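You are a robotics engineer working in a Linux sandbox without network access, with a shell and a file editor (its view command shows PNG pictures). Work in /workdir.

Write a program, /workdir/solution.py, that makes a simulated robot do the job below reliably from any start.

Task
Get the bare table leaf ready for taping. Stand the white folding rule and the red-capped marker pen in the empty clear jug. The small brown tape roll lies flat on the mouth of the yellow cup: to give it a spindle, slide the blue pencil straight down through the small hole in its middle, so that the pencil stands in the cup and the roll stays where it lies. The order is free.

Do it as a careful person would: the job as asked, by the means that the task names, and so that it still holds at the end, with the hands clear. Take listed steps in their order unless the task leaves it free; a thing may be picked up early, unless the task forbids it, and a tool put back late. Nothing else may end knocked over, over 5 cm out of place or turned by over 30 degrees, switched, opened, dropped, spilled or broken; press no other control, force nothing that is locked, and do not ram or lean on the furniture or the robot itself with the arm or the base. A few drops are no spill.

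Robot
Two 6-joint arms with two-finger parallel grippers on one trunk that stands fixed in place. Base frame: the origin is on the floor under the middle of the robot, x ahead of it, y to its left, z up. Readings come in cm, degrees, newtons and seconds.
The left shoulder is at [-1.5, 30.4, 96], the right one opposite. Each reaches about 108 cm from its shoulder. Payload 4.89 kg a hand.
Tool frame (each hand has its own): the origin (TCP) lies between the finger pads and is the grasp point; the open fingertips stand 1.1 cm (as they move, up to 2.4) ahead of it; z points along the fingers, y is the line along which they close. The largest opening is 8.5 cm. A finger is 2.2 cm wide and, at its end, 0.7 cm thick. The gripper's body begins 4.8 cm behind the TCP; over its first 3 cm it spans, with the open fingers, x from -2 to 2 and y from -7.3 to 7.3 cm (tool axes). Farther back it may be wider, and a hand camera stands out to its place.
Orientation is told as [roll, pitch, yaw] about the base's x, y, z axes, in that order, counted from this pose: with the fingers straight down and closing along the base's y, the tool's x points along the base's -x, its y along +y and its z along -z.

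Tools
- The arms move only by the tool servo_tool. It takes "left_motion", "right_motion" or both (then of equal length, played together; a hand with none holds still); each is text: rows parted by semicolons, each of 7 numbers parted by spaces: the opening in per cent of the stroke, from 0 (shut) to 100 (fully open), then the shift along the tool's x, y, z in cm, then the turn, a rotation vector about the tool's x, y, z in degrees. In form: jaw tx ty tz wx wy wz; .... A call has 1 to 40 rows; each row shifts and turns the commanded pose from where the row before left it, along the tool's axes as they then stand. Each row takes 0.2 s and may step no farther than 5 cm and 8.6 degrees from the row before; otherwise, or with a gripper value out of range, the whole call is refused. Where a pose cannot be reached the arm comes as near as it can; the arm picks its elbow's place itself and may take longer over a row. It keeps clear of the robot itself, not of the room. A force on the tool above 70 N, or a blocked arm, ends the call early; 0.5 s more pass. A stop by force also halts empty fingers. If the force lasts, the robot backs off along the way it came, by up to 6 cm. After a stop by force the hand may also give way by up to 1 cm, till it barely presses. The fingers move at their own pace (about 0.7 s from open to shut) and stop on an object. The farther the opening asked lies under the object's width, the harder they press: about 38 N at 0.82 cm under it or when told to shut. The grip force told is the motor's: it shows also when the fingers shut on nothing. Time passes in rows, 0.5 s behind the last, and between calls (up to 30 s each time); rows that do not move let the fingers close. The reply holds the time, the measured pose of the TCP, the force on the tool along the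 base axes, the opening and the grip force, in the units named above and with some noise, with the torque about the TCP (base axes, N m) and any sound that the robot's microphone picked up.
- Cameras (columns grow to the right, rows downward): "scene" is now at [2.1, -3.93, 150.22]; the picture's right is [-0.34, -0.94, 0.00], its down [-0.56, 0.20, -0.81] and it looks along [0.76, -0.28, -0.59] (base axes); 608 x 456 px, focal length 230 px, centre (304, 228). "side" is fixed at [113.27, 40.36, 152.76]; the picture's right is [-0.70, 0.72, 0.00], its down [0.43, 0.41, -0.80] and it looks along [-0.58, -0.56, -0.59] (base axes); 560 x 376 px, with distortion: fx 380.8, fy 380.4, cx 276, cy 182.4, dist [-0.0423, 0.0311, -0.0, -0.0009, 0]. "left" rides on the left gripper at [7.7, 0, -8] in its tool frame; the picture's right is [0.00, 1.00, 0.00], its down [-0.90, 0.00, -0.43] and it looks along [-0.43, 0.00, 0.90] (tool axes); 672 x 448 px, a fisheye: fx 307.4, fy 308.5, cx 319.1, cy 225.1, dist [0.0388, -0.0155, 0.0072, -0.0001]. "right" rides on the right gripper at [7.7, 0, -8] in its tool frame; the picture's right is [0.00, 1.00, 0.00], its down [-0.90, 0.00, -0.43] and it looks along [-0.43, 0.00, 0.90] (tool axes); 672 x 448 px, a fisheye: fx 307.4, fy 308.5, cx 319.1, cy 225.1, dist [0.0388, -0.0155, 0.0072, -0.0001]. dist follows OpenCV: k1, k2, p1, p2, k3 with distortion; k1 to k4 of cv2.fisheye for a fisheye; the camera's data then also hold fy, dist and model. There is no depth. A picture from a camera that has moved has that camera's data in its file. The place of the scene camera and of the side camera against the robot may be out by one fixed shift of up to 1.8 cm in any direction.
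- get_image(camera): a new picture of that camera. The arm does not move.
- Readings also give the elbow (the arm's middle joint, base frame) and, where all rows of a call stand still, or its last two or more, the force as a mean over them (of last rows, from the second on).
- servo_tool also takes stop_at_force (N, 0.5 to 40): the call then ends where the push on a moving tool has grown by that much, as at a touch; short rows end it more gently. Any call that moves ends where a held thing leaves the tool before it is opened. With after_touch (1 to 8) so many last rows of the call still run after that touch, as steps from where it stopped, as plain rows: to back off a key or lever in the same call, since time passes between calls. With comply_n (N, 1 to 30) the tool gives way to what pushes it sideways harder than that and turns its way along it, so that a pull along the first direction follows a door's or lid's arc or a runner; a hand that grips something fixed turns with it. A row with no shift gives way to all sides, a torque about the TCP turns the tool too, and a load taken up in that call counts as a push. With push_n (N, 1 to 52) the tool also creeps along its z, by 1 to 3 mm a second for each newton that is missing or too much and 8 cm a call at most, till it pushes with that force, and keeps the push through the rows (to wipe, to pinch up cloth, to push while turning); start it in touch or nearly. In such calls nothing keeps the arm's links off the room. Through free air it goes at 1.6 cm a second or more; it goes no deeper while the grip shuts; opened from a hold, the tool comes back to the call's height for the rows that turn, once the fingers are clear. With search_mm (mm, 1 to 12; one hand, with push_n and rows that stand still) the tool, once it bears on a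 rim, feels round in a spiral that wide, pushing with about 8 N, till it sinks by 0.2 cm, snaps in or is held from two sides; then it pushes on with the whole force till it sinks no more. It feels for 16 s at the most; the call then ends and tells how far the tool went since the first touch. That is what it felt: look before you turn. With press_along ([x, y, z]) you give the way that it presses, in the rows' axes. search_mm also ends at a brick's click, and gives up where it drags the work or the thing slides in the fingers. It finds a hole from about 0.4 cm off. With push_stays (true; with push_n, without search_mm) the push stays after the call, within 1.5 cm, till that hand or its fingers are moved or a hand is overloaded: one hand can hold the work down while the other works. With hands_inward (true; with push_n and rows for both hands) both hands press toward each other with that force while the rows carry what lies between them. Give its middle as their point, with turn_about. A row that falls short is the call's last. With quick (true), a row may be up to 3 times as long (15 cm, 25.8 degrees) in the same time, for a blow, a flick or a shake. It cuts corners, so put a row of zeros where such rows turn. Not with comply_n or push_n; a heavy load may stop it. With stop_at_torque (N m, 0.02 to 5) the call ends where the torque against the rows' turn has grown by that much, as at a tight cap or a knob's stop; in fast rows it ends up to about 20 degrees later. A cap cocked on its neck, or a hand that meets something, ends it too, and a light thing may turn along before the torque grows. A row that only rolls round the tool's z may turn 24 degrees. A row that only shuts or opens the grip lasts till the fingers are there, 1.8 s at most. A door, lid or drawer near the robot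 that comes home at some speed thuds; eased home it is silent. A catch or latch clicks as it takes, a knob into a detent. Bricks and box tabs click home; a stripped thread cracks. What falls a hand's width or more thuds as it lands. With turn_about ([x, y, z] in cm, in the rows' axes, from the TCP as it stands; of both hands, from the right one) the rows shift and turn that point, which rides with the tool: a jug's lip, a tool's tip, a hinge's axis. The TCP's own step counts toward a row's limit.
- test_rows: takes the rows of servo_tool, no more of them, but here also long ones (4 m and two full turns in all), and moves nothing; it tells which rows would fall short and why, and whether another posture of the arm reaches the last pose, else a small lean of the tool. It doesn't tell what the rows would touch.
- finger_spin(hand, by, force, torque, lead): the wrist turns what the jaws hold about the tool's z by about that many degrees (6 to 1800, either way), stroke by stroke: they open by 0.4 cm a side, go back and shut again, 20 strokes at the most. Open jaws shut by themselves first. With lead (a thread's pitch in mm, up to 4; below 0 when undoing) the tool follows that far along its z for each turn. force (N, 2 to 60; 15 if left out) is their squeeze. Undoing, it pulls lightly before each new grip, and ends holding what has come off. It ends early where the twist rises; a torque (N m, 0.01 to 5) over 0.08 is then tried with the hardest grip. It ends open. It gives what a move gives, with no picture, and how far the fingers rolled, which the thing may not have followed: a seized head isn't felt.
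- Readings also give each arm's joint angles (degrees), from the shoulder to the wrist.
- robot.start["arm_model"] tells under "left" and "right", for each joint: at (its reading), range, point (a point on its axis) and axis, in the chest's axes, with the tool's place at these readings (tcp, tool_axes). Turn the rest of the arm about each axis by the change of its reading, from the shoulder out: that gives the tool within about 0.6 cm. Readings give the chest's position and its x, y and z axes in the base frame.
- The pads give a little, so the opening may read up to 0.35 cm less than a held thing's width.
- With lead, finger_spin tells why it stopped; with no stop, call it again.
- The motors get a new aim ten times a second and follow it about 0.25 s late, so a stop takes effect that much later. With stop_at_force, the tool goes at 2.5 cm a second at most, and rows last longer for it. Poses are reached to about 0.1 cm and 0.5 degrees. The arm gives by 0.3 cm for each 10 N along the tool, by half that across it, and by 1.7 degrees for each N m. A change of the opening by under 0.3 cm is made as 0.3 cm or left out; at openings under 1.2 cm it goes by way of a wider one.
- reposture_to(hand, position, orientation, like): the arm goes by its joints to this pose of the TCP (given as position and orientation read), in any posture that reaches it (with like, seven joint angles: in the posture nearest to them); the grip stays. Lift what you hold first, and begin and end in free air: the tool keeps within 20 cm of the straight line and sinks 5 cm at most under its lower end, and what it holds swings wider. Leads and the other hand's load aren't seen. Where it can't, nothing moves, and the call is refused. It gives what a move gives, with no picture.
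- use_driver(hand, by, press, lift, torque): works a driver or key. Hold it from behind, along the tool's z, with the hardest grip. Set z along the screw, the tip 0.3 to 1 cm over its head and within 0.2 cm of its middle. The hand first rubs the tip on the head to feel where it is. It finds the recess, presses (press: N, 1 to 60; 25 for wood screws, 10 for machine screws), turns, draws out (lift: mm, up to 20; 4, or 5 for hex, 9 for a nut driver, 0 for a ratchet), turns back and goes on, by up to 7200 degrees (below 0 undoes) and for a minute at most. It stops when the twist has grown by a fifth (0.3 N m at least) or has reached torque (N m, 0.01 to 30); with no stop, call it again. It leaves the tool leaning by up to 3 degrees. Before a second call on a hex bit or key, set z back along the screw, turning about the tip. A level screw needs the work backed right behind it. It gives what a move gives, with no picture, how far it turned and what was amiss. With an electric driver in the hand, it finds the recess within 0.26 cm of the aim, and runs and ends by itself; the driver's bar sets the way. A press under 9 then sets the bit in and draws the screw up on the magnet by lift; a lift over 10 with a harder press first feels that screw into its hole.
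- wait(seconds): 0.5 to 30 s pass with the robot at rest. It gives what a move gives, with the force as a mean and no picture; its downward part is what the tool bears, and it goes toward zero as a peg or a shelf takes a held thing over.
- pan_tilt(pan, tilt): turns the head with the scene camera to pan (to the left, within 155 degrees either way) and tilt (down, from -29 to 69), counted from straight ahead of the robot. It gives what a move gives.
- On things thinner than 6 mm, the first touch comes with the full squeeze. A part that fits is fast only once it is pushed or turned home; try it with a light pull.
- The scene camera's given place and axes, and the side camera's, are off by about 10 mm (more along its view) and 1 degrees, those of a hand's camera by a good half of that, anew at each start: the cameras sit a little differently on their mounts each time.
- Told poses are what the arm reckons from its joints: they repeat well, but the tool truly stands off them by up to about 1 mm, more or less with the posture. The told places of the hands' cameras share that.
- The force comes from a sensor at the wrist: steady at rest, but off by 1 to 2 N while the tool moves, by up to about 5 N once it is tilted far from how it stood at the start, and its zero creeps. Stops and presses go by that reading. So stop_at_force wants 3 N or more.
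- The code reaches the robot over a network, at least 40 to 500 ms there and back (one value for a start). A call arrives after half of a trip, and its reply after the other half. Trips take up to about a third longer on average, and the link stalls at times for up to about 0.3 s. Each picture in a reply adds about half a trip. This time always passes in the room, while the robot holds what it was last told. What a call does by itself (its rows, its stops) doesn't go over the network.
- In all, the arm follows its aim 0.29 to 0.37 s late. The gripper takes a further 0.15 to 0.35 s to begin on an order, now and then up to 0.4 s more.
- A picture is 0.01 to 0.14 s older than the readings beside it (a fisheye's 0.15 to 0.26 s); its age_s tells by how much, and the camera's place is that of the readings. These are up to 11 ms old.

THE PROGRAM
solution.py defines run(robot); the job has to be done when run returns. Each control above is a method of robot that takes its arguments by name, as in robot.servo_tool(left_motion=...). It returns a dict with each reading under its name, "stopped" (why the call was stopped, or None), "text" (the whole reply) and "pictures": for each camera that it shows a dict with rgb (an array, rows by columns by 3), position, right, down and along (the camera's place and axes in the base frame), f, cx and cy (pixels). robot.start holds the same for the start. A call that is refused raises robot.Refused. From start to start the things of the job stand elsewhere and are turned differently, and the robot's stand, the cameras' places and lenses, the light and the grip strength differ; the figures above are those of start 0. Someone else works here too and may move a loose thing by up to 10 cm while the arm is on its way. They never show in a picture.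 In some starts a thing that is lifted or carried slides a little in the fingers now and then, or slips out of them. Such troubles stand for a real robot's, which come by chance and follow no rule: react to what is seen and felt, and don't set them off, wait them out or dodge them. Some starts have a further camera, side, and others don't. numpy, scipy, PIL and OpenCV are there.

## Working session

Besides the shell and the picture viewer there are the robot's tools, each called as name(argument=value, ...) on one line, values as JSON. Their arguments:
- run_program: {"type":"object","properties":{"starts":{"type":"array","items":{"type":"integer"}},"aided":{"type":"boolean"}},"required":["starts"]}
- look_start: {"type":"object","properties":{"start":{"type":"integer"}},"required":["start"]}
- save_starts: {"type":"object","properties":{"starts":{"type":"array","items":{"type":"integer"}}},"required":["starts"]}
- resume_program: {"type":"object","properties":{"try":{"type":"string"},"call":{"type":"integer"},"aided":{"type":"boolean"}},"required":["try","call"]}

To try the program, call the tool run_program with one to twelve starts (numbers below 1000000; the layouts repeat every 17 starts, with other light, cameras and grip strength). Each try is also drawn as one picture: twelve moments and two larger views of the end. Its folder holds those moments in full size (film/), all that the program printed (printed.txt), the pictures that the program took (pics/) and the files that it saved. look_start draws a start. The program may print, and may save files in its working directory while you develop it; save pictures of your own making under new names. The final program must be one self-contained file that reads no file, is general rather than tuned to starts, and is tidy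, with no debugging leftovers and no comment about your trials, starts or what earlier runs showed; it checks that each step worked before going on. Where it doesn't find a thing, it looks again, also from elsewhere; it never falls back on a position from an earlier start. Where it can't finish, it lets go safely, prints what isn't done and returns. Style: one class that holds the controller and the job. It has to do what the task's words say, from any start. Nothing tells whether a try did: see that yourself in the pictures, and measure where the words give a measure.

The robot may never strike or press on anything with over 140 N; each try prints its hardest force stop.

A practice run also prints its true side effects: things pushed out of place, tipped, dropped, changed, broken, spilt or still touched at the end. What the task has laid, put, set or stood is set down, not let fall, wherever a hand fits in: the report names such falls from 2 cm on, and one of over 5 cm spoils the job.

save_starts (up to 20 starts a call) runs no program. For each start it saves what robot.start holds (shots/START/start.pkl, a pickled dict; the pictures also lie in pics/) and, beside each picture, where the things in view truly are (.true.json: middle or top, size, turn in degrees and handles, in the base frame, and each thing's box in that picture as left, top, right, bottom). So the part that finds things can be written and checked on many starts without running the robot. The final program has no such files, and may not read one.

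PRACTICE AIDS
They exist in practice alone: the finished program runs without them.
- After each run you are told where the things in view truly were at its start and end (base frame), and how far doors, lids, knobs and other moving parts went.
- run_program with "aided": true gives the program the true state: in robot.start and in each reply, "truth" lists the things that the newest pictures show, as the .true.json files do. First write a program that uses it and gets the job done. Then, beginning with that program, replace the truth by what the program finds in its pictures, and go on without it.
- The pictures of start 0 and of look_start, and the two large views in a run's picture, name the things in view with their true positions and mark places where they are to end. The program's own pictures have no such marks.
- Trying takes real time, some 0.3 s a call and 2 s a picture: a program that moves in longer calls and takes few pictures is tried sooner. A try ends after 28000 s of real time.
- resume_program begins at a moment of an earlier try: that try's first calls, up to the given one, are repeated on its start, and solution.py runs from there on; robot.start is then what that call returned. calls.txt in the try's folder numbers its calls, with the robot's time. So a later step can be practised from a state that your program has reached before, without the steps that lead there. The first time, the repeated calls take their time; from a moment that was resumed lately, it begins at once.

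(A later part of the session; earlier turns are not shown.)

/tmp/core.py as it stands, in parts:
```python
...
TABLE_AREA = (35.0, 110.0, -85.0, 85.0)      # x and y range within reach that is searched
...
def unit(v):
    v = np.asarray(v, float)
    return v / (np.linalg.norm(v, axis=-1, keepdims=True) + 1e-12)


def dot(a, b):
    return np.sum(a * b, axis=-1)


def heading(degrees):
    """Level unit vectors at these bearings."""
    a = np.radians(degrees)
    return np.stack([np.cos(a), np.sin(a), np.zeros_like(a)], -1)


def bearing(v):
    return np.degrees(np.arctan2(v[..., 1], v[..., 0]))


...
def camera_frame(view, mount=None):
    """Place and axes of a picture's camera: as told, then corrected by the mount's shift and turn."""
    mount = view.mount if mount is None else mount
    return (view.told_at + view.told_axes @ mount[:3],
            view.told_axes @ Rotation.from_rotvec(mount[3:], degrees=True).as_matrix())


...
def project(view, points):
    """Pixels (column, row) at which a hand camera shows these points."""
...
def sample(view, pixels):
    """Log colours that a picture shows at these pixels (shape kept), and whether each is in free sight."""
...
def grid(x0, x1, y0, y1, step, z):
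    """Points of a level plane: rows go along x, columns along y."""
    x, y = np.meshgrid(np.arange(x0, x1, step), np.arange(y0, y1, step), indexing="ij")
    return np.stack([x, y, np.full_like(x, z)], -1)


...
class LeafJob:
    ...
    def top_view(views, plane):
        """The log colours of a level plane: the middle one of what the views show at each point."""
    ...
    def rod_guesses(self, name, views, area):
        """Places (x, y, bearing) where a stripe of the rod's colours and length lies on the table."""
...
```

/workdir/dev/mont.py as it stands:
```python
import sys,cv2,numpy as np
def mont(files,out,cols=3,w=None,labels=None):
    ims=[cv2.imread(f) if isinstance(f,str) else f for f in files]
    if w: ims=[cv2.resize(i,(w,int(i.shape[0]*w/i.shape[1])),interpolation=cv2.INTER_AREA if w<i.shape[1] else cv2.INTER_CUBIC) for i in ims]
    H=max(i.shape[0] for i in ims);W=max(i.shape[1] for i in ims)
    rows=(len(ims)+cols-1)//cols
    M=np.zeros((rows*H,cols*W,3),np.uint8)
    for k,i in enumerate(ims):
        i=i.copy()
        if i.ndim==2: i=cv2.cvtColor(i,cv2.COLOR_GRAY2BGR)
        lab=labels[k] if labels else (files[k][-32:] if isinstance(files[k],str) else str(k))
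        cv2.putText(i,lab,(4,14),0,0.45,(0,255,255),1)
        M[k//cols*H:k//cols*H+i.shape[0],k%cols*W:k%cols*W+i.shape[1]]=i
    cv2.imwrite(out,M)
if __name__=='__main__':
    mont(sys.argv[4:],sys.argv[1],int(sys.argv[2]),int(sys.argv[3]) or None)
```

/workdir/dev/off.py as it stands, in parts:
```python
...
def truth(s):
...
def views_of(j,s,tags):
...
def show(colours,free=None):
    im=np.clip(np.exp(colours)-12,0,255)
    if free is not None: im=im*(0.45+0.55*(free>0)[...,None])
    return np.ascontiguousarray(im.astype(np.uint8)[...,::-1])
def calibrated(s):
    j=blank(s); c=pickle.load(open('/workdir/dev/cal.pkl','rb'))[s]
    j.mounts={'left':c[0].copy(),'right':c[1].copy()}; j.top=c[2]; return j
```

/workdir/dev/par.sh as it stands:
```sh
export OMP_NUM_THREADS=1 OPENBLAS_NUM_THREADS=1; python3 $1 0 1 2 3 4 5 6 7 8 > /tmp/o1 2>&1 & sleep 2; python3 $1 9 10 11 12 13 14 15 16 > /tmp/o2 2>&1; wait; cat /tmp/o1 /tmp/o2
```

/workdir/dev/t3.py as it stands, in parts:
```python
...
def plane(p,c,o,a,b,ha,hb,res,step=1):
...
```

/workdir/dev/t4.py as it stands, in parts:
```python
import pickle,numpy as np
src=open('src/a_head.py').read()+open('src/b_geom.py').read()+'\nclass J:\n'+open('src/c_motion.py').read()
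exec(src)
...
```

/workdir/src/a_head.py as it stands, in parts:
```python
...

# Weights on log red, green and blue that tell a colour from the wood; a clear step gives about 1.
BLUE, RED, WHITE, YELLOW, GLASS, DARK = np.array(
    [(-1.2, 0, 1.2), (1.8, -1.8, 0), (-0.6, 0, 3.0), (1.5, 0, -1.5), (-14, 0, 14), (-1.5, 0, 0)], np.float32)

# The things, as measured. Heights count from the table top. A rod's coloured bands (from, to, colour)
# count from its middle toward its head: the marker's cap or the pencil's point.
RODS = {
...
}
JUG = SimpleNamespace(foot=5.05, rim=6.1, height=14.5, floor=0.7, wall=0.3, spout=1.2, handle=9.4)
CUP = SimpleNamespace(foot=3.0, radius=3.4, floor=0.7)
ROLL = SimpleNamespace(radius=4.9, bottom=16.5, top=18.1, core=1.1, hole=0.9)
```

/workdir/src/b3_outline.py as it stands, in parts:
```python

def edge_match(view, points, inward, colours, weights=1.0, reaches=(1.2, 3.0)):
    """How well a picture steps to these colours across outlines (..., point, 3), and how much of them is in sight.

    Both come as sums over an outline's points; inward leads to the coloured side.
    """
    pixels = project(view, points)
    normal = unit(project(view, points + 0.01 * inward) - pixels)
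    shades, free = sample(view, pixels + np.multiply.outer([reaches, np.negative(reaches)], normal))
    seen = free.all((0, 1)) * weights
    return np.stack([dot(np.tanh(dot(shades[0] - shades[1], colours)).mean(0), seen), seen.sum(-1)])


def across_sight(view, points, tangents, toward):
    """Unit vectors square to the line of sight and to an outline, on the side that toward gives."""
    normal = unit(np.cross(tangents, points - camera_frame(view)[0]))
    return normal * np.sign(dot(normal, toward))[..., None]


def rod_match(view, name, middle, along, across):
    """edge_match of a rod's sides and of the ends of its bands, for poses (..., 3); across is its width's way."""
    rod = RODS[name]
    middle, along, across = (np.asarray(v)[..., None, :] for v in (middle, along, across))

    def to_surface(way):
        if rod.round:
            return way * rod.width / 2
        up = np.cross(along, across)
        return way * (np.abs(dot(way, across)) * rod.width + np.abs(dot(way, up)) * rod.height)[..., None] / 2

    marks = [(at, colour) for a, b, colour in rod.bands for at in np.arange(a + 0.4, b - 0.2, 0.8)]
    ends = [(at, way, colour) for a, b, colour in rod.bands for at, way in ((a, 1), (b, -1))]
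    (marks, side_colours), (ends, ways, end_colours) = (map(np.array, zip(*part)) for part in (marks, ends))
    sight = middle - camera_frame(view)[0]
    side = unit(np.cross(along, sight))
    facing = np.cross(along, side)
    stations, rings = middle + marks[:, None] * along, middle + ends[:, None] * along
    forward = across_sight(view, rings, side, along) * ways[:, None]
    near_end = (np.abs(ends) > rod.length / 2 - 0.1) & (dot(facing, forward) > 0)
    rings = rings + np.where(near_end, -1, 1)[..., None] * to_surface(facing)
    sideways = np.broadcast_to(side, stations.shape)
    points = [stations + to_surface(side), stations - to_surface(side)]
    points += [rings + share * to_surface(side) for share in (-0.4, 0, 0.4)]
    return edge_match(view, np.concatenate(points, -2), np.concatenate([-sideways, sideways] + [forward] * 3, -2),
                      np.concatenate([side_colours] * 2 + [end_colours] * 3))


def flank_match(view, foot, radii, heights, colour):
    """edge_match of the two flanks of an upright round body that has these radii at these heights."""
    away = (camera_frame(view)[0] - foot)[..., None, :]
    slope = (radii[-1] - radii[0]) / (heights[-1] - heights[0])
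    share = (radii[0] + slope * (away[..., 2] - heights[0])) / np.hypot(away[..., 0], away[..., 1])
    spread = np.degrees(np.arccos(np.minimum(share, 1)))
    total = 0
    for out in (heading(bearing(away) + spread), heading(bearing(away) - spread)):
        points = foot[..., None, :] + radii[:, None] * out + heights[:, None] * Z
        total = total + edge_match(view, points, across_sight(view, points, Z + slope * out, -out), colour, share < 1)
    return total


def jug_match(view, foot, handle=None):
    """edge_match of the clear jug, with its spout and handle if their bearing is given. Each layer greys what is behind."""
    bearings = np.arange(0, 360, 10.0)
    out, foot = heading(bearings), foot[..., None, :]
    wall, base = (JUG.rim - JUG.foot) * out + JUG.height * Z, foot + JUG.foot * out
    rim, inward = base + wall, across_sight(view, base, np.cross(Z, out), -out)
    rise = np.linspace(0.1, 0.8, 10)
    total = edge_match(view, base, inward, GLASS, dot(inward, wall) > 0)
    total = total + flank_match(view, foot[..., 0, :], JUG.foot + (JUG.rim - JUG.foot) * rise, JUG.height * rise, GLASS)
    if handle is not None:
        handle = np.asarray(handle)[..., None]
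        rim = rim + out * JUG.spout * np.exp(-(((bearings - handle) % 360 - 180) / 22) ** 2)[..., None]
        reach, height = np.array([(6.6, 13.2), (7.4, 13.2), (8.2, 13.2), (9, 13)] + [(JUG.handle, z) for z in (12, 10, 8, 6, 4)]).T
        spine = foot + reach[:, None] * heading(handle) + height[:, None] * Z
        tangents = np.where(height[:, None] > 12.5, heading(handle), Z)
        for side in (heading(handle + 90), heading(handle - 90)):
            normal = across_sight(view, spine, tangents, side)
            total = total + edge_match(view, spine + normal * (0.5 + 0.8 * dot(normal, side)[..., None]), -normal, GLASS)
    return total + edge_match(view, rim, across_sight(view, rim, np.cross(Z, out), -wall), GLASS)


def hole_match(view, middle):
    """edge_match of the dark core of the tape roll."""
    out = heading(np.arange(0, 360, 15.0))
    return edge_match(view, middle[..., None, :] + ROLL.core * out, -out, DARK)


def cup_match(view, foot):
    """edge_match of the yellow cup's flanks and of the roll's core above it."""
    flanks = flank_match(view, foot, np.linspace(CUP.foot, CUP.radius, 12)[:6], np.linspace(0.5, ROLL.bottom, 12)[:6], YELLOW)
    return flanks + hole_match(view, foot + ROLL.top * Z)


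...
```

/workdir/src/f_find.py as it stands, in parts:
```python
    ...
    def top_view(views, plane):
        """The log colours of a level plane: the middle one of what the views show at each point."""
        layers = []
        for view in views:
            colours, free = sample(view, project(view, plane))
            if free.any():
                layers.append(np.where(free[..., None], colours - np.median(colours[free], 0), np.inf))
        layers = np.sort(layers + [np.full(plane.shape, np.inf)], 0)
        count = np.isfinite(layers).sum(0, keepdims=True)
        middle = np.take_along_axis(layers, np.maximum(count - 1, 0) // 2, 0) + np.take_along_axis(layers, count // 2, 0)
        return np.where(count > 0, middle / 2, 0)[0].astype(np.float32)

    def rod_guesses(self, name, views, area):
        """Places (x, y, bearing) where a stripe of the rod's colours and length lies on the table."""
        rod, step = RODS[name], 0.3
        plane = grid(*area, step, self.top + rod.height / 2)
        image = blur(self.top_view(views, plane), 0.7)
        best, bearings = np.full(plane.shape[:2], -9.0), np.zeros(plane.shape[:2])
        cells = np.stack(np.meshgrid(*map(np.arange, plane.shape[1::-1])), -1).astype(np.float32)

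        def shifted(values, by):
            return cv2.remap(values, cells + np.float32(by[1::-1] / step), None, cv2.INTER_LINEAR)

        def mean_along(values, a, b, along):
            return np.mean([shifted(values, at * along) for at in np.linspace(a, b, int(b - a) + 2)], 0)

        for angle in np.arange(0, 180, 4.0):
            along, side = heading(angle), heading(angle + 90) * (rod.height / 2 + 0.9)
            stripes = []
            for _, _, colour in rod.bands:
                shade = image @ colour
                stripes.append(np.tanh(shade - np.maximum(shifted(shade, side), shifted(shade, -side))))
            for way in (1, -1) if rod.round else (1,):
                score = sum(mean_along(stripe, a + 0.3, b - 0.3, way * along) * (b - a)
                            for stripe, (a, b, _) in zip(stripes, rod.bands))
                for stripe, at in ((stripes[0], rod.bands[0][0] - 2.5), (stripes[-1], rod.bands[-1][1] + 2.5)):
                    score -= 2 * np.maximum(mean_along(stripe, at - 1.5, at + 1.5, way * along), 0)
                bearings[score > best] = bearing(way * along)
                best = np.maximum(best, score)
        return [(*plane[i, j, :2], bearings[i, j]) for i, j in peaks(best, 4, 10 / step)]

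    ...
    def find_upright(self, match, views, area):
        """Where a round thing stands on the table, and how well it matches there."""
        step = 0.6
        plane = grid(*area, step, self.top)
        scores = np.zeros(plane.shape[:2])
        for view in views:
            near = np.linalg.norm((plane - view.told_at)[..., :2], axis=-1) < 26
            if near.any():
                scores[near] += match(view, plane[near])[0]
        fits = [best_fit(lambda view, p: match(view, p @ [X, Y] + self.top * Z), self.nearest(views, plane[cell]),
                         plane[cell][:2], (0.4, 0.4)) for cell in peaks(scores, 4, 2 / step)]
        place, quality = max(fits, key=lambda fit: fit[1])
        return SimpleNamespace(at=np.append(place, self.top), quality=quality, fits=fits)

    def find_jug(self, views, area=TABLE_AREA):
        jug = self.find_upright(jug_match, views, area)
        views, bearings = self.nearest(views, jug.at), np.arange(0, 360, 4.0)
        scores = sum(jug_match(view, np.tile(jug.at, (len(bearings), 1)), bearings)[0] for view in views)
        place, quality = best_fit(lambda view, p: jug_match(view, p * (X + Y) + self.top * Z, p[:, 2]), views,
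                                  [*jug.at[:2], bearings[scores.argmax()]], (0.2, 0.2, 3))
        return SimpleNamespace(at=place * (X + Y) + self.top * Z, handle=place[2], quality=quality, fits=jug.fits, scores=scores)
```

```bash
cd /workdir; python3 - <<'E'
p='src/a_head.py'; s=open(p).read()
old=s[s.index('# Weights on log red'):s.index('JUG = ')]
new='''# Colours, as the log of red, green and blue over those of the table's wood.
WOOD, WHITE, RED, BLUE, PINK, METAL, CEDAR, YELLOW, CORE = np.array([
    (0, 0, 0), (0.33, 0.5, 0.75), (0.18, -0.45, -0.25), (-0.72, -0.23, 0.42), (0.24, 0.1, 0.3), (0.07, 0.2, 0.36),
    (0.2, 0.14, 0.1), (0.3, 0.2, -0.7), (-1.0, -0.5, -0.5)])
GLASS, GLASS_EDGE = np.array([(-8, 0, 8), (-10, -2, 6)])      # weights that tell the jug's tint

# The things, as measured. Heights count from the table top. A rod's bands have these colours between these
# marks, which count from its middle toward its head: the marker's cap or the pencil's point.
RODS = {
    "marker": SimpleNamespace(length=13.6, width=1.8, height=1.8, round=True,
                              marks=(-6.8, -6.05, 2.0, 6.8), colours=(RED, WHITE, RED)),
    "rule": SimpleNamespace(length=23.5, width=1.7, height=3.4, round=False,
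                            marks=(-11.75, 11.75), colours=(WHITE,)),
    "pencil": SimpleNamespace(length=17.4, width=0.75, height=0.75, round=True,
                              marks=(-8.7, -7.7, -6.3, 7.3), colours=(PINK, METAL, BLUE)),
}
'''
s=s.replace(old,new).replace("foot=5.05, rim=6.1,","foot=5.0, rim=6.0,")
open(p,'w').write(s)
p='src/b3_outline.py'; s=open(p).read()
s=s.replace('''

def edge_match(view, points, inward, colours, weights=1.0, reaches=(1.2, 3.0)):
    """How well a picture steps to these colours across outlines (..., point, 3), and how much of them is in sight.

    Both come as sums over an outline's points; inward leads to the coloured side.
    """''','''

def telling(step):
    """Weights on log colours that answer 1.5 to this step in colour, and little to light and shade."""
    weights = step - 0.7 * np.mean(step, -1, keepdims=True)
    return 1.5 * weights / dot(weights, step)[..., None]


def edge_match(view, points, inward, colours, weights=1.0, reaches=(1.2, 3.0)):
    """How well a picture steps in colour across outlines (..., point, 3), and how much of them is in sight.

    Both come as sums over an outline's points; inward leads to the side that the colour weights favour.
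    """''')
old=s[s.index('    marks = [(at, colour)'):s.index('def flank_match')]
new='''    marks, colours = np.array(rod.marks), np.array([WOOD, *rod.colours, WOOD])
    stations = np.arange(marks[0] + 0.4, marks[-1] - 0.2, 0.7)
    side_colours, ring_colours = telling(colours[np.searchsorted(marks, stations)]), telling(np.diff(colours, axis=0))
    side = unit(np.cross(along, middle - camera_frame(view)[0]))
    facing = np.cross(along, side)
    stations, rings = middle + stations[:, None] * along, middle + marks[:, None] * along
    forward = across_sight(view, rings, side, along)
    end_in_sight = (np.abs(marks) > rod.length / 2 - 0.1) & (dot(facing, forward) * marks < 0)
    rings = rings + np.where(end_in_sight, -1, 1)[..., None] * to_surface(facing)
    sideways = np.broadcast_to(side, stations.shape)
    points = [stations + to_surface(side), stations - to_surface(side)]
    points += [rings + share * to_surface(side) for share in (-0.4, 0, 0.4)]
    return edge_match(view, np.concatenate(points, -2), np.concatenate([-sideways, sideways] + [forward] * 3, -2),
                      np.concatenate([side_colours] * 2 + [ring_colours] * 3))


'''
s=s.replace(old,new)
s=s.replace("across_sight(view, points, Z + slope * out, -out), colour, share < 1)","across_sight(view, points, Z + slope * out, -out), colour, share < 1, SOFT)")
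old=s[s.index('def jug_match('):s.index('def hole_match(')]
new='''def jug_match(view, foot, handle=None):
    """edge_match of the clear jug, with its spout and handle if their bearing is given."""
    bearings, rise = np.arange(0, 360, 10.0), np.linspace(0.1, 0.8, 14)
    total = flank_match(view, foot, JUG.foot + (JUG.rim - JUG.foot) * rise, JUG.height * rise, GLASS_EDGE)
    out, foot = heading(bearings), foot[..., None, :]
    wall = (JUG.rim - JUG.foot) * out + JUG.height * Z
    base = foot + JUG.foot * out
    rim = base + wall
    if handle is not None:
        handle = np.asarray(handle)[..., None]
        rim = rim + out * JUG.spout * np.exp(-(((bearings - handle) % 360 - 180) / 22) ** 2)[..., None]
        reach, height = np.array([(r, 13.2) for r in (6.6, 7.4, 8.2, 9)] + [(JUG.handle, z) for z in range(4, 13, 2)]).T
        spine = foot + reach[:, None] * heading(handle) + height[:, None] * Z
        for side in (heading(handle + 90), heading(handle - 90)):
            normal = across_sight(view, spine, np.where(height[:, None] > 13, heading(handle), Z), side)
            points = spine + normal * (0.5 + 0.8 * dot(normal, side)[..., None])
            total = total + edge_match(view, points, -normal, GLASS_EDGE, 1.0, SOFT)
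    for circle, way in ((base, 1), (rim, -1)):
        inward = across_sight(view, circle, np.cross(Z, out), -out)
        outermost = way * dot(inward, wall)[..., None] > 0
        total = total + edge_match(view, circle, inward, np.where(outermost, GLASS_EDGE, GLASS), 1.0, SOFT)
    return total


'''
s=s.replace(old,new).replace("-out, DARK)","-out, telling(CORE))").replace("[:6], YELLOW)","[:6], telling(YELLOW))")
open(p,'w').write(s)
p='src/a_head.py'; s=open(p).read()
s=s.replace("\n# The things, as measured","SOFT = (2.0, 4.0)                            # pixels to either side of a faint edge\n\n# The things, as measured")
open(p,'w').write(s)
p='src/f_find.py'; s=open(p).read()
old=s[s.index("        for angle in np.arange(0, 180"):s.index("                bearings[score > best]")]
new='''        shades = [image @ np.float32(telling(colour)) for colour in rod.colours]
        for angle in np.arange(0, 180, 4.0):
            along, side = heading(angle), heading(angle + 90) * (rod.height / 2 + 0.9)
            stripes = [np.tanh(shade - np.maximum(shifted(shade, side), shifted(shade, -side))) for shade in shades]
            for way in (1, -1) if rod.round else (1,):
                score = sum(mean_along(stripe, a + 0.3, b - 0.3, way * along) * (b - a)
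                            for stripe, a, b in zip(stripes, rod.marks, rod.marks[1:]))
                for stripe, at in ((stripes[0], rod.marks[0] - 2.5), (stripes[-1], rod.marks[-1] + 2.5)):
                    score -= 2 * np.maximum(mean_along(stripe, at - 1.5, at + 1.5, way * along), 0)
'''
s=s.replace(old,new); open(p,'w').write(s)
E
cd dev; bash par.sh t8.py; ONE=1 bash par.sh t8.py
```

```text
 0 | m  0.08  0.15  0.1 a   0.4 q0.80/0.54/0.54| r  0.20 -0.12  0.1 a  -0.6 q0.92/0.69/0.69| p  0.26 -0.03  0.0 a  -0.2 q0.75/0.70/0.43| j -0.07 -0.11 q0.57/0.31 h   1 0.31| c  0.04 -0.09 q0.87/0.11
 1 | m -0.09  0.23  0.0 a  -0.8 q0.66/0.47/0.47| r  0.02 -0.17  0.0 a   0.2 q0.89/0.64/0.64| p -0.04 -0.05  0.0 a  -0.2 q0.75/0.68/0.29| j -0.00  0.00 q0.63/0.37 h  -0 0.16| c  0.02  0.11 q0.66/0.09
 2 | m -0.20 -0.13  0.1 a  -0.4 q0.70/0.30/0.30| r -0.15  0.11  0.1 a  -0.4 q0.89/0.69/0.57| p  0.22  0.15  0.1 a   1.2 q0.76/0.75/0.41| j -0.11  0.38 q0.53/0.25 h   0 0.13| c -0.10  0.17 q0.64/0.10
 3 | m -0.07  0.23 -0.0 a   0.1 q0.86/0.23/0.23| r  0.07 -0.06 -0.0 a   0.1 q0.86/0.63/0.63| p  0.01  0.02 -0.0 a   0.1 q0.59/0.49/0.36| j  0.09  0.09 q0.58/0.24 h  -1 0.32| c  0.15  0.05 q0.90/0.11
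 4 | m -0.05  0.13  0.0 a  -1.6 q0.74/0.26/0.22| r  0.02 -0.25  0.0 a   0.1 q0.82/0.71/0.51| p  0.10  0.12 -0.0 a  -0.1 q0.81/0.70/0.34| j -0.10 -0.04 q0.57/0.18 h  -1 0.16| c  0.05 -0.03 q0.69/0.10
 5 | m -0.26 -0.02 -0.0 a  -1.1 q0.64/0.43/0.43| r -0.05 -0.30 -0.0 a   0.2 q0.86/0.64/0.64| p  0.03  0.26 -0.0 a  -0.6 q0.71/0.61/0.38| j  0.25 -0.16 q0.49/0.26 h  -1 0.44| c  0.20  0.04 q0.69/0.15
 6 | m  0.00  0.10  0.1 a   0.3 q0.76/0.45/0.29| r -0.08  0.01  0.1 a   0.4 q0.86/0.68/0.63| p  0.03  0.07  0.1 a   1.2 q0.63/0.52/0.29| j -0.11  0.13 q0.56/0.24 h   1 0.16| c -0.08  0.01 q0.84/0.13
 7 | m  0.04  0.09  0.1 a  -0.6 q0.81/0.56/0.56| r  0.16  0.06  0.1 a  -0.2 q0.83/0.57/0.57| p -0.03  0.05  0.0 a  -0.0 q0.84/0.77/0.40| j -0.15 -0.05 q0.61/0.32 h   0 0.45| c  0.17 -0.12 q0.85/0.15
 8 | m  0.03 -0.00 -0.0 a  -0.9 q0.76/0.53/0.53| r  0.08 -0.12 -0.0 a  -0.1 q0.88/0.76/0.52| p  0.20 -0.11 -0.0 a   0.8 q0.77/0.71/0.50| j  0.03  0.01 q0.62/0.19 h   0 0.18| c  0.00  0.06 q0.72/0.12
 9 | m -0.00  0.28  0.0 a  -0.3 q0.71/0.22/0.21| r  0.00  0.09  0.0 a  -0.1 q0.84/0.63/0.63| p  0.28  0.11  0.0 a  -0.6 q0.78/0.69/0.35| j  0.05  0.03 q0.48/0.16 h  -1 0.50| c  0.09  0.03 q0.67/0.17
10 | m -0.08  0.11  0.1 a  -0.1 q0.70/0.29/0.29| r  0.02  0.02  0.1 a   0.2 q0.89/0.84/0.64| p  0.05  0.09  0.1 a   0.4 q0.71/0.64/0.32| j -0.16  0.04 q0.55/0.27 h  -0 0.37| c -0.07 -0.00 q0.86/0.13
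11 | m -0.08  0.16  0.1 a  -0.2 q0.79/0.27/0.27| r 56.13 63.58 -0.8 a  59.3 q0.60/0.60/0.60| p -0.03  0.03  0.0 a   0.2 q0.83/0.69/0.20| j -0.11 -0.06 q0.50/0.31 h  -1 0.45| c -0.00 -0.05 q0.74/0.11
12 | m  0.00  0.23  0.1 a  -0.5 q0.80/0.29/0.27| r -0.07  0.09  0.1 a  -0.0 q0.87/0.66/0.66| p  0.26  0.03  0.1 a   0.7 q0.53/0.50/0.27| j -0.21  0.09 q0.59/0.26 h   0 0.23| c -0.14 -0.03 q0.79/0.08
13 | m -0.03  0.08  0.1 a  -0.9 q0.85/0.35/0.30| r  0.13 -0.15  0.1 a   0.7 q0.87/0.86/0.52| p  0.20 -0.04  0.0 a   0.8 q0.83/0.71/0.33| j  0.01  0.12 q0.51/0.18 h  -1 0.56| c  0.04  0.18 q0.75/0.11
14 | m  0.11  0.04  0.0 a  -0.1 q0.81/0.24/0.24| r  0.19 -0.16  0.0 a   0.2 q0.89/0.89/0.61| p  0.07  0.02  0.0 a  -1.0 q0.75/0.67/0.43| j -0.07  0.17 q0.58/0.32 h  -1 0.25| c -0.06  0.10 q0.65/0.10
15 | m  0.04  0.25  0.0 a  -0.7 q0.78/0.60/0.60| r  0.15 -0.09  0.0 a  -0.1 q0.83/0.60/0.60| p  0.25 -0.05 -0.0 a  -0.0 q0.76/0.67/0.36| j -0.08  0.05 q0.58/0.26 h   0 0.19| c -0.12  0.12 q0.75/0.12
16 | m -0.09  0.03  0.0 a  -0.7 q0.78/0.57/0.57| r  0.02  0.03  0.0 a  -0.3 q0.86/0.75/0.61| p -0.04  0.02  0.0 a   0.1 q0.74/0.62/0.35| j  0.05 -0.11 q0.56/0.30 h   0 0.36| c  0.18 -0.10 q0.88/0.15
 0 | m  0.03  0.16  0.1 a   0.3 q0.79/0.29/0.29| r  0.17  0.02  0.1 a  -0.2 q0.89/0.68/0.68| p  0.15 -0.00  0.0 a  -0.1 q0.83/0.69/0.42| j -0.11 -0.14 q0.71/0.00 h   1 0.31
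 1 | m  0.01  0.24  0.0 a  -0.9 q0.82/0.59/0.59| r  0.05 -0.19  0.0 a   0.0 q0.93/0.76/0.53| p -0.05 -0.08  0.0 a  -0.3 q0.84/0.73/0.34| j -0.06  0.01 q0.74/0.31 h  -1 0.20| c  0.02  0.15 q0.59/0.18
 2 | m -0.24 -0.09  0.1 a   0.2 q0.73/0.25/0.25| r -0.21  0.14  0.1 a  -0.3 q0.85/0.56/0.56| p  0.15  0.14  0.1 a   0.9 q0.81/0.72/0.36| j -0.18  0.34 q0.67/0.21 h  -0 0.18| c -0.19  0.07 q0.55/0.16
 3 | r  0.06 -0.15 -0.0 a   0.1 q0.84/0.73/0.57| p -0.05  0.00 -0.0 a  -0.3 q0.87/0.87/0.43| j  0.11 -0.01 q0.53/0.25 h   1 0.42| c  0.15  0.03 q0.83/0.12
 4 | m -0.07  0.16  0.0 a  -1.1 q0.78/0.31/0.31| r -0.02 -0.13  0.0 a   0.3 q0.87/0.68/0.68| p  0.08  0.09 -0.0 a  -0.5 q0.83/0.67/0.50| j -0.14 -0.07 q0.52/0.24 h  -0 0.25| c  0.05 -0.01 q0.55/0.15
 5 | r -0.08 -0.30 -0.0 a   0.2 q0.87/0.60/0.60| p -0.00  0.25 -0.0 a  -0.2 q0.77/0.77/0.48| j  0.05 -0.17 q0.62/0.21 h  -1 0.31| c  0.23  0.10 q0.58/0.13
 6 | r -0.11  0.06  0.1 a   0.4 q0.81/0.60/0.60| p  0.09 -0.03  0.1 a  -0.2 q0.84/0.73/0.51| j -0.07  0.16 q0.72/0.27 h   1 0.27| c -0.15  0.02 q0.58/0.25
 7 | m  0.10  0.15  0.1 a  -0.2 q0.79/0.28/0.24| r  0.05 -0.06  0.1 a  -0.1 q0.92/0.73/0.73| p -0.07  0.07  0.0 a   0.2 q0.88/0.76/0.41| j -0.09 -0.05 q0.72/0.31 h  -0 0.24| c  0.05 -0.02 q0.62/0.19
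 8 | m  0.02 -0.01 -0.0 a  -1.0 q0.84/0.56/0.56| r  0.14 -0.13 -0.0 a  -0.1 q0.93/0.90/0.68| p  0.16 -0.07 -0.0 a   0.4 q0.84/0.71/0.53| j  0.07  0.01 q0.55/0.25 h  -0 0.29| c  0.04  0.13 q0.59/0.21
 9 | m  0.16  0.15  0.0 a  -0.8 q0.78/0.25/0.25| r -0.04  0.12  0.0 a  -0.1 q0.86/0.66/0.66| p  0.12  0.10  0.0 a  -0.5 q0.79/0.70/0.42| j -0.04 -0.07 q0.49/0.21 h  -0 0.92| c  0.07  0.06 q0.57/0.18
10 | m  0.06  0.16  0.1 a   0.3 q0.75/0.47/0.47| r  0.10 -0.04  0.1 a   0.2 q0.87/0.87/0.61| p -0.00  0.08  0.1 a  -0.0 q0.80/0.80/0.47| j -0.14 -0.04 q0.69/0.28 h   0 0.17
11 | m  0.01  0.14  0.1 a  -0.9 q0.80/0.31/0.31| r -0.04 -0.08  0.1 a   0.3 q0.93/0.75/0.68| p -0.06  0.01  0.0 a   0.0 q0.87/0.84/0.32| j -0.15 -0.01 q0.64/0.24 h  -0 0.52| c  0.02 -0.12 q0.58/0.14
12 | m  0.21  0.17  0.1 a  -0.4 q0.83/0.30/0.30| r -0.01  0.15  0.1 a  -0.0 q0.84/0.72/0.60| p  0.21  0.00  0.1 a   0.5 q0.85/0.68/0.48| j  0.05  0.16 q0.51/0.23 h   1 0.35| c -0.15 -0.00 q0.57/0.25
13 | m -0.09  0.10  0.1 a  -0.3 q0.88/0.37/0.37| r  0.23 -0.19  0.1 a   0.6 q0.91/0.91/0.24| p  0.20 -0.04  0.0 a   1.0 q0.79/0.68/0.47| j -0.00  0.02 q0.57/0.25 h   0 0.33| c  0.02  0.23 q0.55/0.15
14 | m  0.18  0.07  0.0 a  -0.7 q0.79/0.34/0.34| r  0.26 -0.15  0.0 a   0.1 q0.91/0.65/0.65| p -0.03 -0.00  0.0 a  -0.5 q0.78/0.65/0.38| j -0.08  0.13 q0.68/0.22 h  -0 0.65| c -0.10  0.09 q0.57/0.19
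15 | m  0.10  0.13  0.0 a  -0.9 q0.75/0.28/0.28| r  0.06 -0.13  0.0 a  -0.1 q0.83/0.72/0.61| p  0.22 -0.06 -0.0 a  -0.2 q0.80/0.70/0.35| j -0.05 -0.05 q0.65/0.22 h  -0 0.25| c -0.09  0.13 q0.56/0.16
16 | m  0.08  0.14  0.0 a  -0.5 q0.78/0.29/0.29| r  0.07 -0.06  0.0 a  -0.1 q0.87/0.62/0.62| p -0.04  0.01  0.0 a  -0.3 q0.84/0.73/0.33| c  0.13 -0.07 q0.84/0.24
```

```bash
cd /workdir/dev; cat > t7.py <<'E'
from off import *
s=11; j=calibrated(s); V=views_of(j,s,['survey']); T=truth(s)
im=j.top_view(V,grid(*TABLE_AREA,0.3,j.top+1.7)); im=show(im+np.log([190,150,110]))
for g in j.rod_guesses('rule',V,TABLE_AREA): cv2.circle(im,(int((g[1]+85)/.3),int((g[0]-35)/.3)),3,(0,0,255),-1)
mont([cv2.resize(im,None,fx=2,fy=2)],'/tmp/a.png',1)
E
python3 t7.py
```

```text
(no output)
```

View /tmp/a.png

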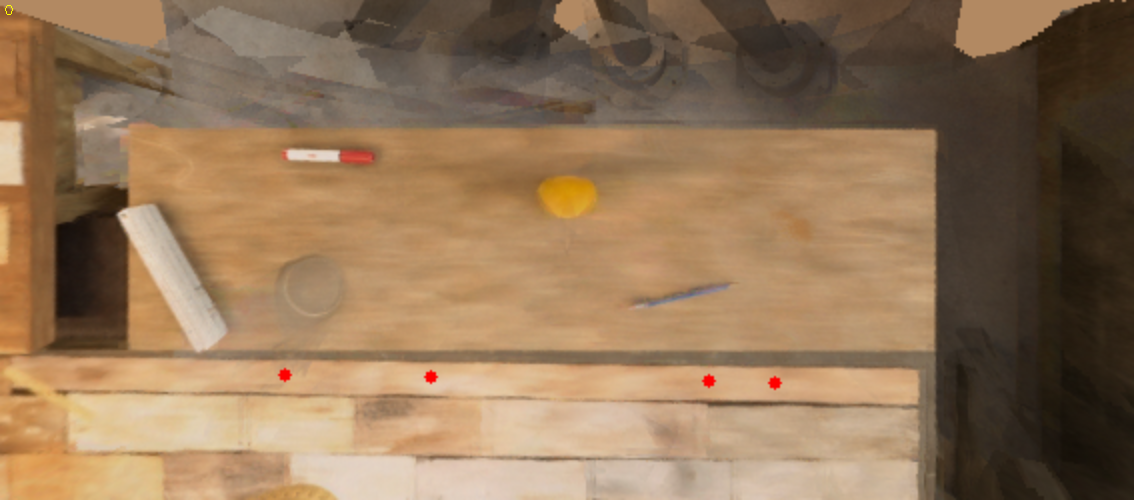

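```bash
cd /workdir; cat > src/b3_outline.py <<'E'


def telling(step):
    """Weights on log colours that answer 1.5 to this step in colour, and little to light and shade."""
    weights = step - 0.7 * np.mean(step, -1, keepdims=True)
    return 1.5 * weights / dot(weights, step)[..., None]


def edge_match(view, points, inward, colours, counts=1.0, reaches=SHARP):
    """For the points of outlines (..., point, 3): how clearly a picture steps in colour there, and whether it shows them.

    inward leads to the side that the colour weights favour.
    """
    pixels = project(view, points)
    normal = unit(project(view, points + 0.01 * inward) - pixels)
    shades, free = sample(view, pixels + np.multiply.outer([reaches, np.negative(reaches)], normal))
    seen = free.all((0, 1)) * counts
    return np.stack([np.tanh(dot(shades[0] - shades[1], colours)).mean(0) * seen, seen])


def across_sight(view, points, tangents, toward):
    """Unit vectors square to the line of sight and to an outline, on the side that toward gives."""
    normal = unit(np.cross(tangents, points - camera_frame(view)[0]))
    return normal * np.sign(dot(normal, toward))[..., None]


def rod_match(view, name, middle, along, across):
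    """edge_match of a rod's sides and of the ends of its bands, for poses (..., 3); across is its width's way."""
    rod = RODS[name]
    middle, along, across = (np.asarray(v)[..., None, :] for v in (middle, along, across))

    def to_surface(way):
        if rod.round:
            return way * rod.width / 2
        up = np.cross(along, across)
        return way * (np.abs(dot(way, across)) * rod.width + np.abs(dot(way, up)) * rod.height)[..., None] / 2

    marks, colours = np.array(rod.marks), np.array([WOOD, *rod.colours, WOOD])
    stations = np.arange(marks[0] + 0.4, marks[-1] - 0.2, 0.7)
    side_colours, ring_colours = telling(colours[np.searchsorted(marks, stations)]), telling(np.diff(colours, axis=0))
    side = unit(np.cross(along, middle - camera_frame(view)[0]))
    facing = np.cross(along, side)
    stations, rings = middle + stations[:, None] * along, middle + marks[:, None] * along
    forward = across_sight(view, rings, side, along)
    end_in_sight = (np.abs(marks) > rod.length / 2 - 0.1) & (dot(facing, forward) * marks < 0)
    rings = rings + np.where(end_in_sight, -1, 1)[..., None] * to_surface(facing)
    sideways = np.broadcast_to(side, stations.shape)
    points = [stations + to_surface(side), stations - to_surface(side)]
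    points += [rings + share * to_surface(side) for share in (-0.4, 0, 0.4)]
    return edge_match(view, np.concatenate(points, -2), np.concatenate([-sideways, sideways] + [forward] * 3, -2),
                      np.concatenate([side_colours] * 2 + [ring_colours] * 3))


def flank_match(view, foot, radii, heights, colour):
    """edge_match of the two flanks of an upright round body that has these radii at these heights."""
    away = (camera_frame(view)[0] - foot)[..., None, :]
    slope = (radii[-1] - radii[0]) / (heights[-1] - heights[0])
    share = (radii[0] + slope * (away[..., 2] - heights[0])) / np.hypot(away[..., 0], away[..., 1])
    spread = np.degrees(np.arccos(np.minimum(share, 1)))
    parts = []
    for out in (heading(bearing(away) + spread), heading(bearing(away) - spread)):
        points = foot[..., None, :] + radii[:, None] * out + heights[:, None] * Z
        parts.append(edge_match(view, points, across_sight(view, points, Z + slope * out, -out), colour, share < 1, SOFT))
    return np.concatenate(parts, -1)


def jug_match(view, foot, handle=None):
    """edge_match of the clear jug, with its spout and handle if their bearing is given."""
    bearings, rise = np.arange(0, 360, 10.0), np.linspace(0.1, 0.8, 14)
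    parts = [flank_match(view, foot, JUG.foot + (JUG.rim - JUG.foot) * rise, JUG.height * rise, GLASS_EDGE)]
    out, foot = heading(bearings), foot[..., None, :]
    wall = (JUG.rim - JUG.foot) * out + JUG.height * Z
    base = foot + JUG.foot * out
    rim = base + wall
    if handle is not None:
        handle = np.asarray(handle)[..., None]
        rim = rim + out * JUG.spout * np.exp(-(((bearings - handle) % 360 - 180) / 22) ** 2)[..., None]
        reach, height = np.array([(r, 13.2) for r in (6.6, 7.4, 8.2, 9)] + [(JUG.handle, z) for z in range(4, 13, 2)]).T
        spine = foot + reach[:, None] * heading(handle) + height[:, None] * Z
        for side in (heading(handle + 90), heading(handle - 90)):
            normal = across_sight(view, spine, np.where(height[:, None] > 13, heading(handle), Z), side)
            points = spine + normal * (0.5 + 0.8 * dot(normal, side)[..., None])
            parts.append(edge_match(view, points, -normal, GLASS_EDGE, reaches=SOFT))
    for circle, way in ((base, 1), (rim, -1)):
        inward = across_sight(view, circle, np.cross(Z, out), -out)
        outermost = way * dot(inward, wall)[..., None] > 0
        parts.append(edge_match(view, circle, inward, np.where(outermost, GLASS_EDGE, GLASS), reaches=SOFT))
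    return np.concatenate(parts, -1)


def core_match(view, middle):
    """edge_match of the dark core of the tape roll."""
    out = heading(np.arange(0, 360, 12.0))
    return edge_match(view, middle[..., None, :] + ROLL.core * out, -out, telling(CORE))


def cup_match(view, foot):
    """edge_match of the yellow cup's flanks and of the roll's core above it."""
    rise = np.linspace(0.05, 0.35, 5)
    flanks = flank_match(view, foot, CUP.foot + (CUP.radius - CUP.foot) * rise, ROLL.bottom * rise, telling(YELLOW))
    return np.concatenate([flanks, core_match(view, foot + ROLL.top * Z)], -1)


def best_fit(match, views, start, spread):
    """The parameters near start that match the views best, and how well they do: 1 at best.

    The weakest stretches of the outline count for half of that, so that a match in part does not pass.
    """
    def total(tried):
        return sum(match(view, tried) for view in views)

    random = np.random.default_rng(0)
    best, scatter = np.asarray(start, float), np.diag(np.square(spread))
    for _ in range(9):
        tried = np.vstack([best, random.multivariate_normal(best, scatter, 100)])
        elite = tried[np.argsort(-total(tried)[0].sum(-1))[:10]]
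        best, scatter = elite[0], 0.25 * scatter + 0.6 * (elite - elite[0]).T @ (elite - elite[0]) / len(elite)
    score, seen = total(best[None])[:, 0]
    shares = score[seen > 0] / seen[seen > 0]
    if len(shares) < 20:
        return best, 0.0
    stretches = np.convolve(shares, np.ones(6) / 6, "valid")
    return best, (shares.mean() + np.sort(stretches)[:len(stretches) // 4].mean()) / 2


def peaks(scores, count, apart):
    """Cells of the highest scores of a map, at least so many cells apart."""
    scores, found = scores.astype(np.float32), []
    for _ in range(count):
        i, j = np.unravel_index(scores.argmax(), scores.shape)
        found.append((i, j))
        cv2.circle(scores, (int(j), int(i)), int(apart), -1e9, -1)
    return found
E
python3 - <<'E'
p='src/a_head.py'; s=open(p).read()
s=s.replace("SOFT = (2.0, 4.0)                            # pixels to either side of a faint edge","SHARP, SOFT = (1.2, 3.0), (2.0, 4.0)                          # pixels to either side of a clear or a faint edge")
open(p,'w').write(s)
p='src/f_find.py'; s=open(p).read()
s=s.replace("""            colours, free = sample(view, project(view, plane))
""","""            colours, free = sample(view, project(view, plane))
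            free &= unit(view.told_at - plane)[..., 2] > 0.62
""")
s=s.replace("score -= 2 * np.maximum","score -= rod.length / 3 * np.maximum")
s=s.replace("match(view, plane[near])[0]","match(view, plane[near])[0].sum(-1)").replace("bearings)[0] for view","bearings)[0].sum(-1) for view")
open(p,'w').write(s)
E
cd dev; bash par.sh t8.py; ONE=1 bash par.sh t8.py
```

```text
 0 | m  0.08  0.15  0.1 a   0.4 q0.74/0.33/0.33| r  0.19 -0.12  0.1 a  -0.7 q0.89/0.88/0.46| p  0.26 -0.03  0.0 a  -0.2 q0.72/0.53/0.27| j -0.07 -0.11 q0.43/0.15 h   1 0.31| c  0.03 -0.06 q0.86/0.07
 1 | m -0.09  0.23  0.0 a  -0.8 q0.59/0.28/0.28| r  0.02 -0.17  0.0 a   0.2 q0.86/0.34/0.34| p -0.04 -0.05  0.0 a  -0.2 q0.71/0.58/0.28| j -0.00  0.00 q0.52/0.19 h  -0 0.16| c  0.02  0.13 q0.53/0.05
 2 | m -0.20 -0.13  0.1 a  -0.4 q0.64/0.14/0.14| r -0.15  0.10  0.1 a  -0.4 q0.86/0.68/0.37| p  0.22  0.15  0.1 a   1.2 q0.71/0.69/0.21| j -0.11  0.38 q0.40/0.04 h   0 0.13| c -0.10  0.15 q0.57/0.05
 3 | m -0.07  0.23 -0.0 a   0.1 q0.80/0.12/0.12| r  0.06 -0.07 -0.0 a   0.1 q0.77/0.42/0.42| p  0.00  0.01 -0.0 a   0.1 q0.55/0.45/0.19| j  0.09  0.09 q0.45/0.09 h  -1 0.32| c  0.15  0.05 q0.87/0.08
 4 | m -0.05  0.13  0.0 a  -1.5 q0.63/0.13/0.10| r  0.03 -0.24  0.0 a   0.1 q0.69/0.54/0.37| p  0.10  0.12 -0.0 a  -0.1 q0.78/0.59/0.16| j -0.10 -0.04 q0.43/0.06 h  -1 0.16| c  0.05 -0.03 q0.56/0.06
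 5 | m -0.26 -0.02 -0.0 a  -1.1 q0.59/0.24/0.24| r -0.05 -0.30 -0.0 a   0.2 q0.83/0.46/0.41| p  0.02  0.26 -0.0 a  -0.6 q0.67/0.46/0.18| j  0.25 -0.16 q0.18/0.12 h  -1 0.44| c  0.20  0.05 q0.60/0.12
 6 | m  0.00  0.09  0.1 a   0.2 q0.71/0.14/0.14| r -0.09  0.01  0.1 a   0.4 q0.82/0.64/0.64| p  0.06  0.04  0.1 a   1.5 q0.54/0.44/0.13| j -0.11  0.13 q0.41/0.09 h   1 0.16| c -0.08 -0.00 q0.80/0.08
 7 | m  0.04  0.09  0.1 a  -0.6 q0.74/0.35/0.35| r  0.16  0.06  0.1 a  -0.2 q0.80/0.49/0.49| p -0.03  0.05  0.0 a  -0.0 q0.83/0.68/0.18| j -0.15 -0.05 q0.49/0.12 h   0 0.45| c  0.15 -0.12 q0.83/0.10
 8 | m  0.03 -0.00 -0.0 a  -0.9 q0.66/0.32/0.32| r  0.08 -0.12 -0.0 a  -0.1 q0.86/0.54/0.38| p  0.20 -0.11 -0.0 a   0.8 q0.69/0.57/0.29| j  0.03  0.01 q0.51/0.04 h   0 0.18| c  0.00  0.05 q0.58/0.09
 9 | m -0.00  0.28  0.0 a  -0.3 q0.64/0.22/0.22| r  0.00  0.09  0.0 a  -0.1 q0.80/0.40/0.40| p  0.28  0.11  0.0 a  -0.6 q0.74/0.54/0.18| j  0.05  0.03 q0.33/0.09 h  -1 0.50| c  0.10  0.03 q0.57/0.14
10 | m -0.08  0.11  0.1 a  -0.1 q0.58/0.15/0.15| r  0.03  0.02  0.1 a   0.2 q0.86/0.85/0.32| p  0.05  0.09  0.1 a   0.4 q0.66/0.56/0.16| j -0.16  0.04 q0.38/0.10 h  -0 0.37| c -0.07  0.01 q0.83/0.12
11 | m -0.07  0.16  0.1 a  -0.2 q0.74/0.35/0.35| r -0.15 -0.09  0.1 a   0.5 q0.83/0.52/0.46| p -0.03  0.02  0.0 a   0.2 q0.82/0.57/0.23| j -0.11 -0.06 q0.31/0.14 h  -1 0.45| c -0.01 -0.05 q0.70/0.09
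12 | m  0.02  0.23  0.1 a  -0.4 q0.73/0.32/0.32| r -0.05  0.09  0.1 a   0.0 q0.83/0.63/0.45| p  0.26  0.03  0.1 a   0.7 q0.50/0.43/0.11| j -0.21  0.09 q0.46/0.09 h   0 0.23| c -0.13 -0.04 q0.76/0.04
13 | m -0.03  0.08  0.1 a  -0.9 q0.79/0.18/0.18| r  0.13 -0.15  0.1 a   0.7 q0.81/0.81/0.38| p  0.20 -0.04  0.0 a   0.8 q0.81/0.63/0.23| j  0.01  0.12 q0.34/0.08 h  -1 0.56| c  0.03  0.17 q0.74/0.05
14 | m  0.11  0.04  0.0 a  -0.1 q0.75/0.14/0.14| r  0.17 -0.15  0.0 a   0.1 q0.87/0.35/0.35| p  0.07  0.02  0.0 a  -1.0 q0.72/0.59/0.25| j -0.07  0.17 q0.44/0.17 h  -1 0.25| c -0.06  0.10 q0.61/0.06
15 | m  0.04  0.25  0.0 a  -0.7 q0.73/0.38/0.38| r  0.15 -0.09  0.0 a  -0.1 q0.76/0.40/0.40| p  0.26 -0.05 -0.0 a  -0.0 q0.74/0.56/0.19| j -0.08  0.05 q0.46/0.06 h   0 0.19| c -0.12  0.11 q0.72/0.09
16 | m -0.10  0.03  0.0 a  -0.8 q0.71/0.33/0.33| r  0.02  0.03  0.0 a  -0.3 q0.85/0.49/0.49| p -0.04  0.02  0.0 a   0.1 q0.69/0.53/0.22| j  0.05 -0.11 q0.40/0.13 h   0 0.36| c  0.20 -0.13 q0.87/0.12
 0 | m  0.03  0.16  0.1 a   0.3 q0.69/0.19/0.19| r  0.17  0.02  0.1 a  -0.2 q0.85/0.49/0.49| p  0.15 -0.00  0.0 a  -0.1 q0.79/0.58/0.25| j -0.11 -0.14 q0.58/0.00 h   1 0.31
 1 | m  0.01  0.24  0.0 a  -0.9 q0.75/0.37/0.37| r  0.05 -0.19  0.0 a   0.0 q0.92/0.40/0.40| p -0.05 -0.08  0.0 a  -0.3 q0.79/0.63/0.17| j -0.06  0.01 q0.60/0.13 h  -1 0.20| c  0.01  0.15 q0.40/0.09
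 2 | m -0.24 -0.09  0.1 a   0.2 q0.66/0.13/0.13| r -0.21  0.14  0.1 a  -0.3 q0.80/0.30/0.30| p  0.15  0.14  0.1 a   0.9 q0.76/0.61/0.18| j -0.17  0.34 q0.50/0.10 h  -0 0.18| c -0.18  0.07 q0.36/0.09
 3 | r  0.05 -0.15 -0.0 a   0.1 q0.71/0.42/0.42| p -0.05  0.00 -0.0 a  -0.3 q0.86/0.86/0.22| j  0.11 -0.01 q0.40/0.12 h   1 0.42| c  0.14  0.06 q0.78/0.08
 4 | m -0.07  0.16  0.0 a  -1.1 q0.70/0.18/0.18| r -0.02 -0.12  0.0 a   0.3 q0.85/0.47/0.47| p  0.08  0.09 -0.0 a  -0.5 q0.81/0.56/0.29| j -0.14 -0.07 q0.38/0.09 h  -0 0.25| c  0.05 -0.00 q0.37/0.07
 5 | r -0.09 -0.30 -0.0 a   0.2 q0.83/0.83/0.45| p -0.00  0.25 -0.0 a  -0.2 q0.73/0.73/0.26| j  0.05 -0.17 q0.43/0.07 h  -1 0.31| c  0.24  0.10 q0.38/0.07
 6 | r -0.11  0.06  0.1 a   0.4 q0.77/0.38/0.38| p  0.09 -0.03  0.1 a  -0.2 q0.82/0.62/0.29| j -0.07  0.16 q0.60/0.12 h   1 0.27| c -0.14  0.02 q0.39/0.10
 7 | m  0.10  0.15  0.1 a  -0.2 q0.69/0.11/0.11| r  0.05 -0.06  0.1 a  -0.1 q0.90/0.54/0.54| p -0.07  0.07  0.0 a   0.2 q0.86/0.65/0.21| j -0.09 -0.05 q0.59/0.14 h  -0 0.24| c  0.06 -0.03 q0.42/0.13
 8 | m  0.02 -0.01 -0.0 a  -1.0 q0.77/0.36/0.36| r  0.14 -0.12 -0.0 a  -0.1 q0.91/0.87/0.56| p  0.16 -0.07 -0.0 a   0.4 q0.82/0.57/0.31| j  0.07  0.01 q0.36/0.12 h  -0 0.29| c  0.04  0.11 q0.39/0.10
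 9 | m  0.16  0.15  0.0 a  -0.8 q0.72/0.14/0.14| r -0.04  0.12  0.0 a  -0.1 q0.83/0.82/0.52| p  0.12  0.10  0.0 a  -0.5 q0.74/0.57/0.22| j -0.04 -0.07 q0.34/0.09 h  -0 0.92| c  0.06  0.07 q0.38/0.12
10 | m  0.06  0.16  0.1 a   0.3 q0.65/0.29/0.29| r  0.10 -0.04  0.1 a   0.2 q0.84/0.84/0.32| p -0.00  0.08  0.1 a  -0.0 q0.75/0.75/0.24| j -0.14 -0.04 q0.51/0.13 h   0 0.16
11 | m  0.01  0.14  0.1 a  -0.9 q0.72/0.38/0.38| r -0.04 -0.08  0.1 a   0.3 q0.92/0.59/0.59| p -0.06  0.01  0.0 a   0.0 q0.85/0.79/0.16| j -0.15 -0.01 q0.48/0.11 h  -0 0.52| c  0.02 -0.12 q0.38/0.08
12 | m  0.21  0.17  0.1 a  -0.4 q0.73/0.18/0.17| r -0.02  0.15  0.1 a   0.0 q0.80/0.46/0.46| p  0.21  0.00  0.1 a   0.5 q0.83/0.56/0.15| j  0.05  0.16 q0.41/0.10 h   1 0.35| c -0.16 -0.00 q0.38/0.10
13 | m -0.09  0.10  0.1 a  -0.3 q0.82/0.22/0.22| r  0.23 -0.19  0.1 a   0.6 q0.89/0.54/0.31| p  0.20 -0.04  0.0 a   1.0 q0.73/0.59/0.17| j -0.00  0.02 q0.43/0.10 h   0 0.33| c  0.02  0.21 q0.37/0.07
14 | m  0.18  0.07  0.0 a  -0.7 q0.69/0.21/0.21| r  0.24 -0.15  0.0 a   0.2 q0.89/0.62/0.22| p -0.03 -0.00  0.0 a  -0.5 q0.74/0.56/0.18| j -0.08  0.14 q0.54/0.08 h  -0 0.66| c -0.11  0.08 q0.39/0.09
15 | m  0.10  0.13  0.0 a  -0.9 q0.65/0.14/0.14| r  0.06 -0.13  0.0 a  -0.1 q0.75/0.57/0.33| p  0.22 -0.06 -0.0 a  -0.2 q0.77/0.64/0.19| j -0.05 -0.05 q0.45/0.09 h  -0 0.25| c -0.09  0.13 q0.38/0.08
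16 | m  0.08  0.14  0.0 a  -0.5 q0.68/0.16/0.16| r  0.07 -0.06  0.0 a  -0.1 q0.86/0.40/0.40| p -0.04  0.01  0.0 a  -0.3 q0.80/0.64/0.18| c  0.12 -0.06 q0.80/0.07
```

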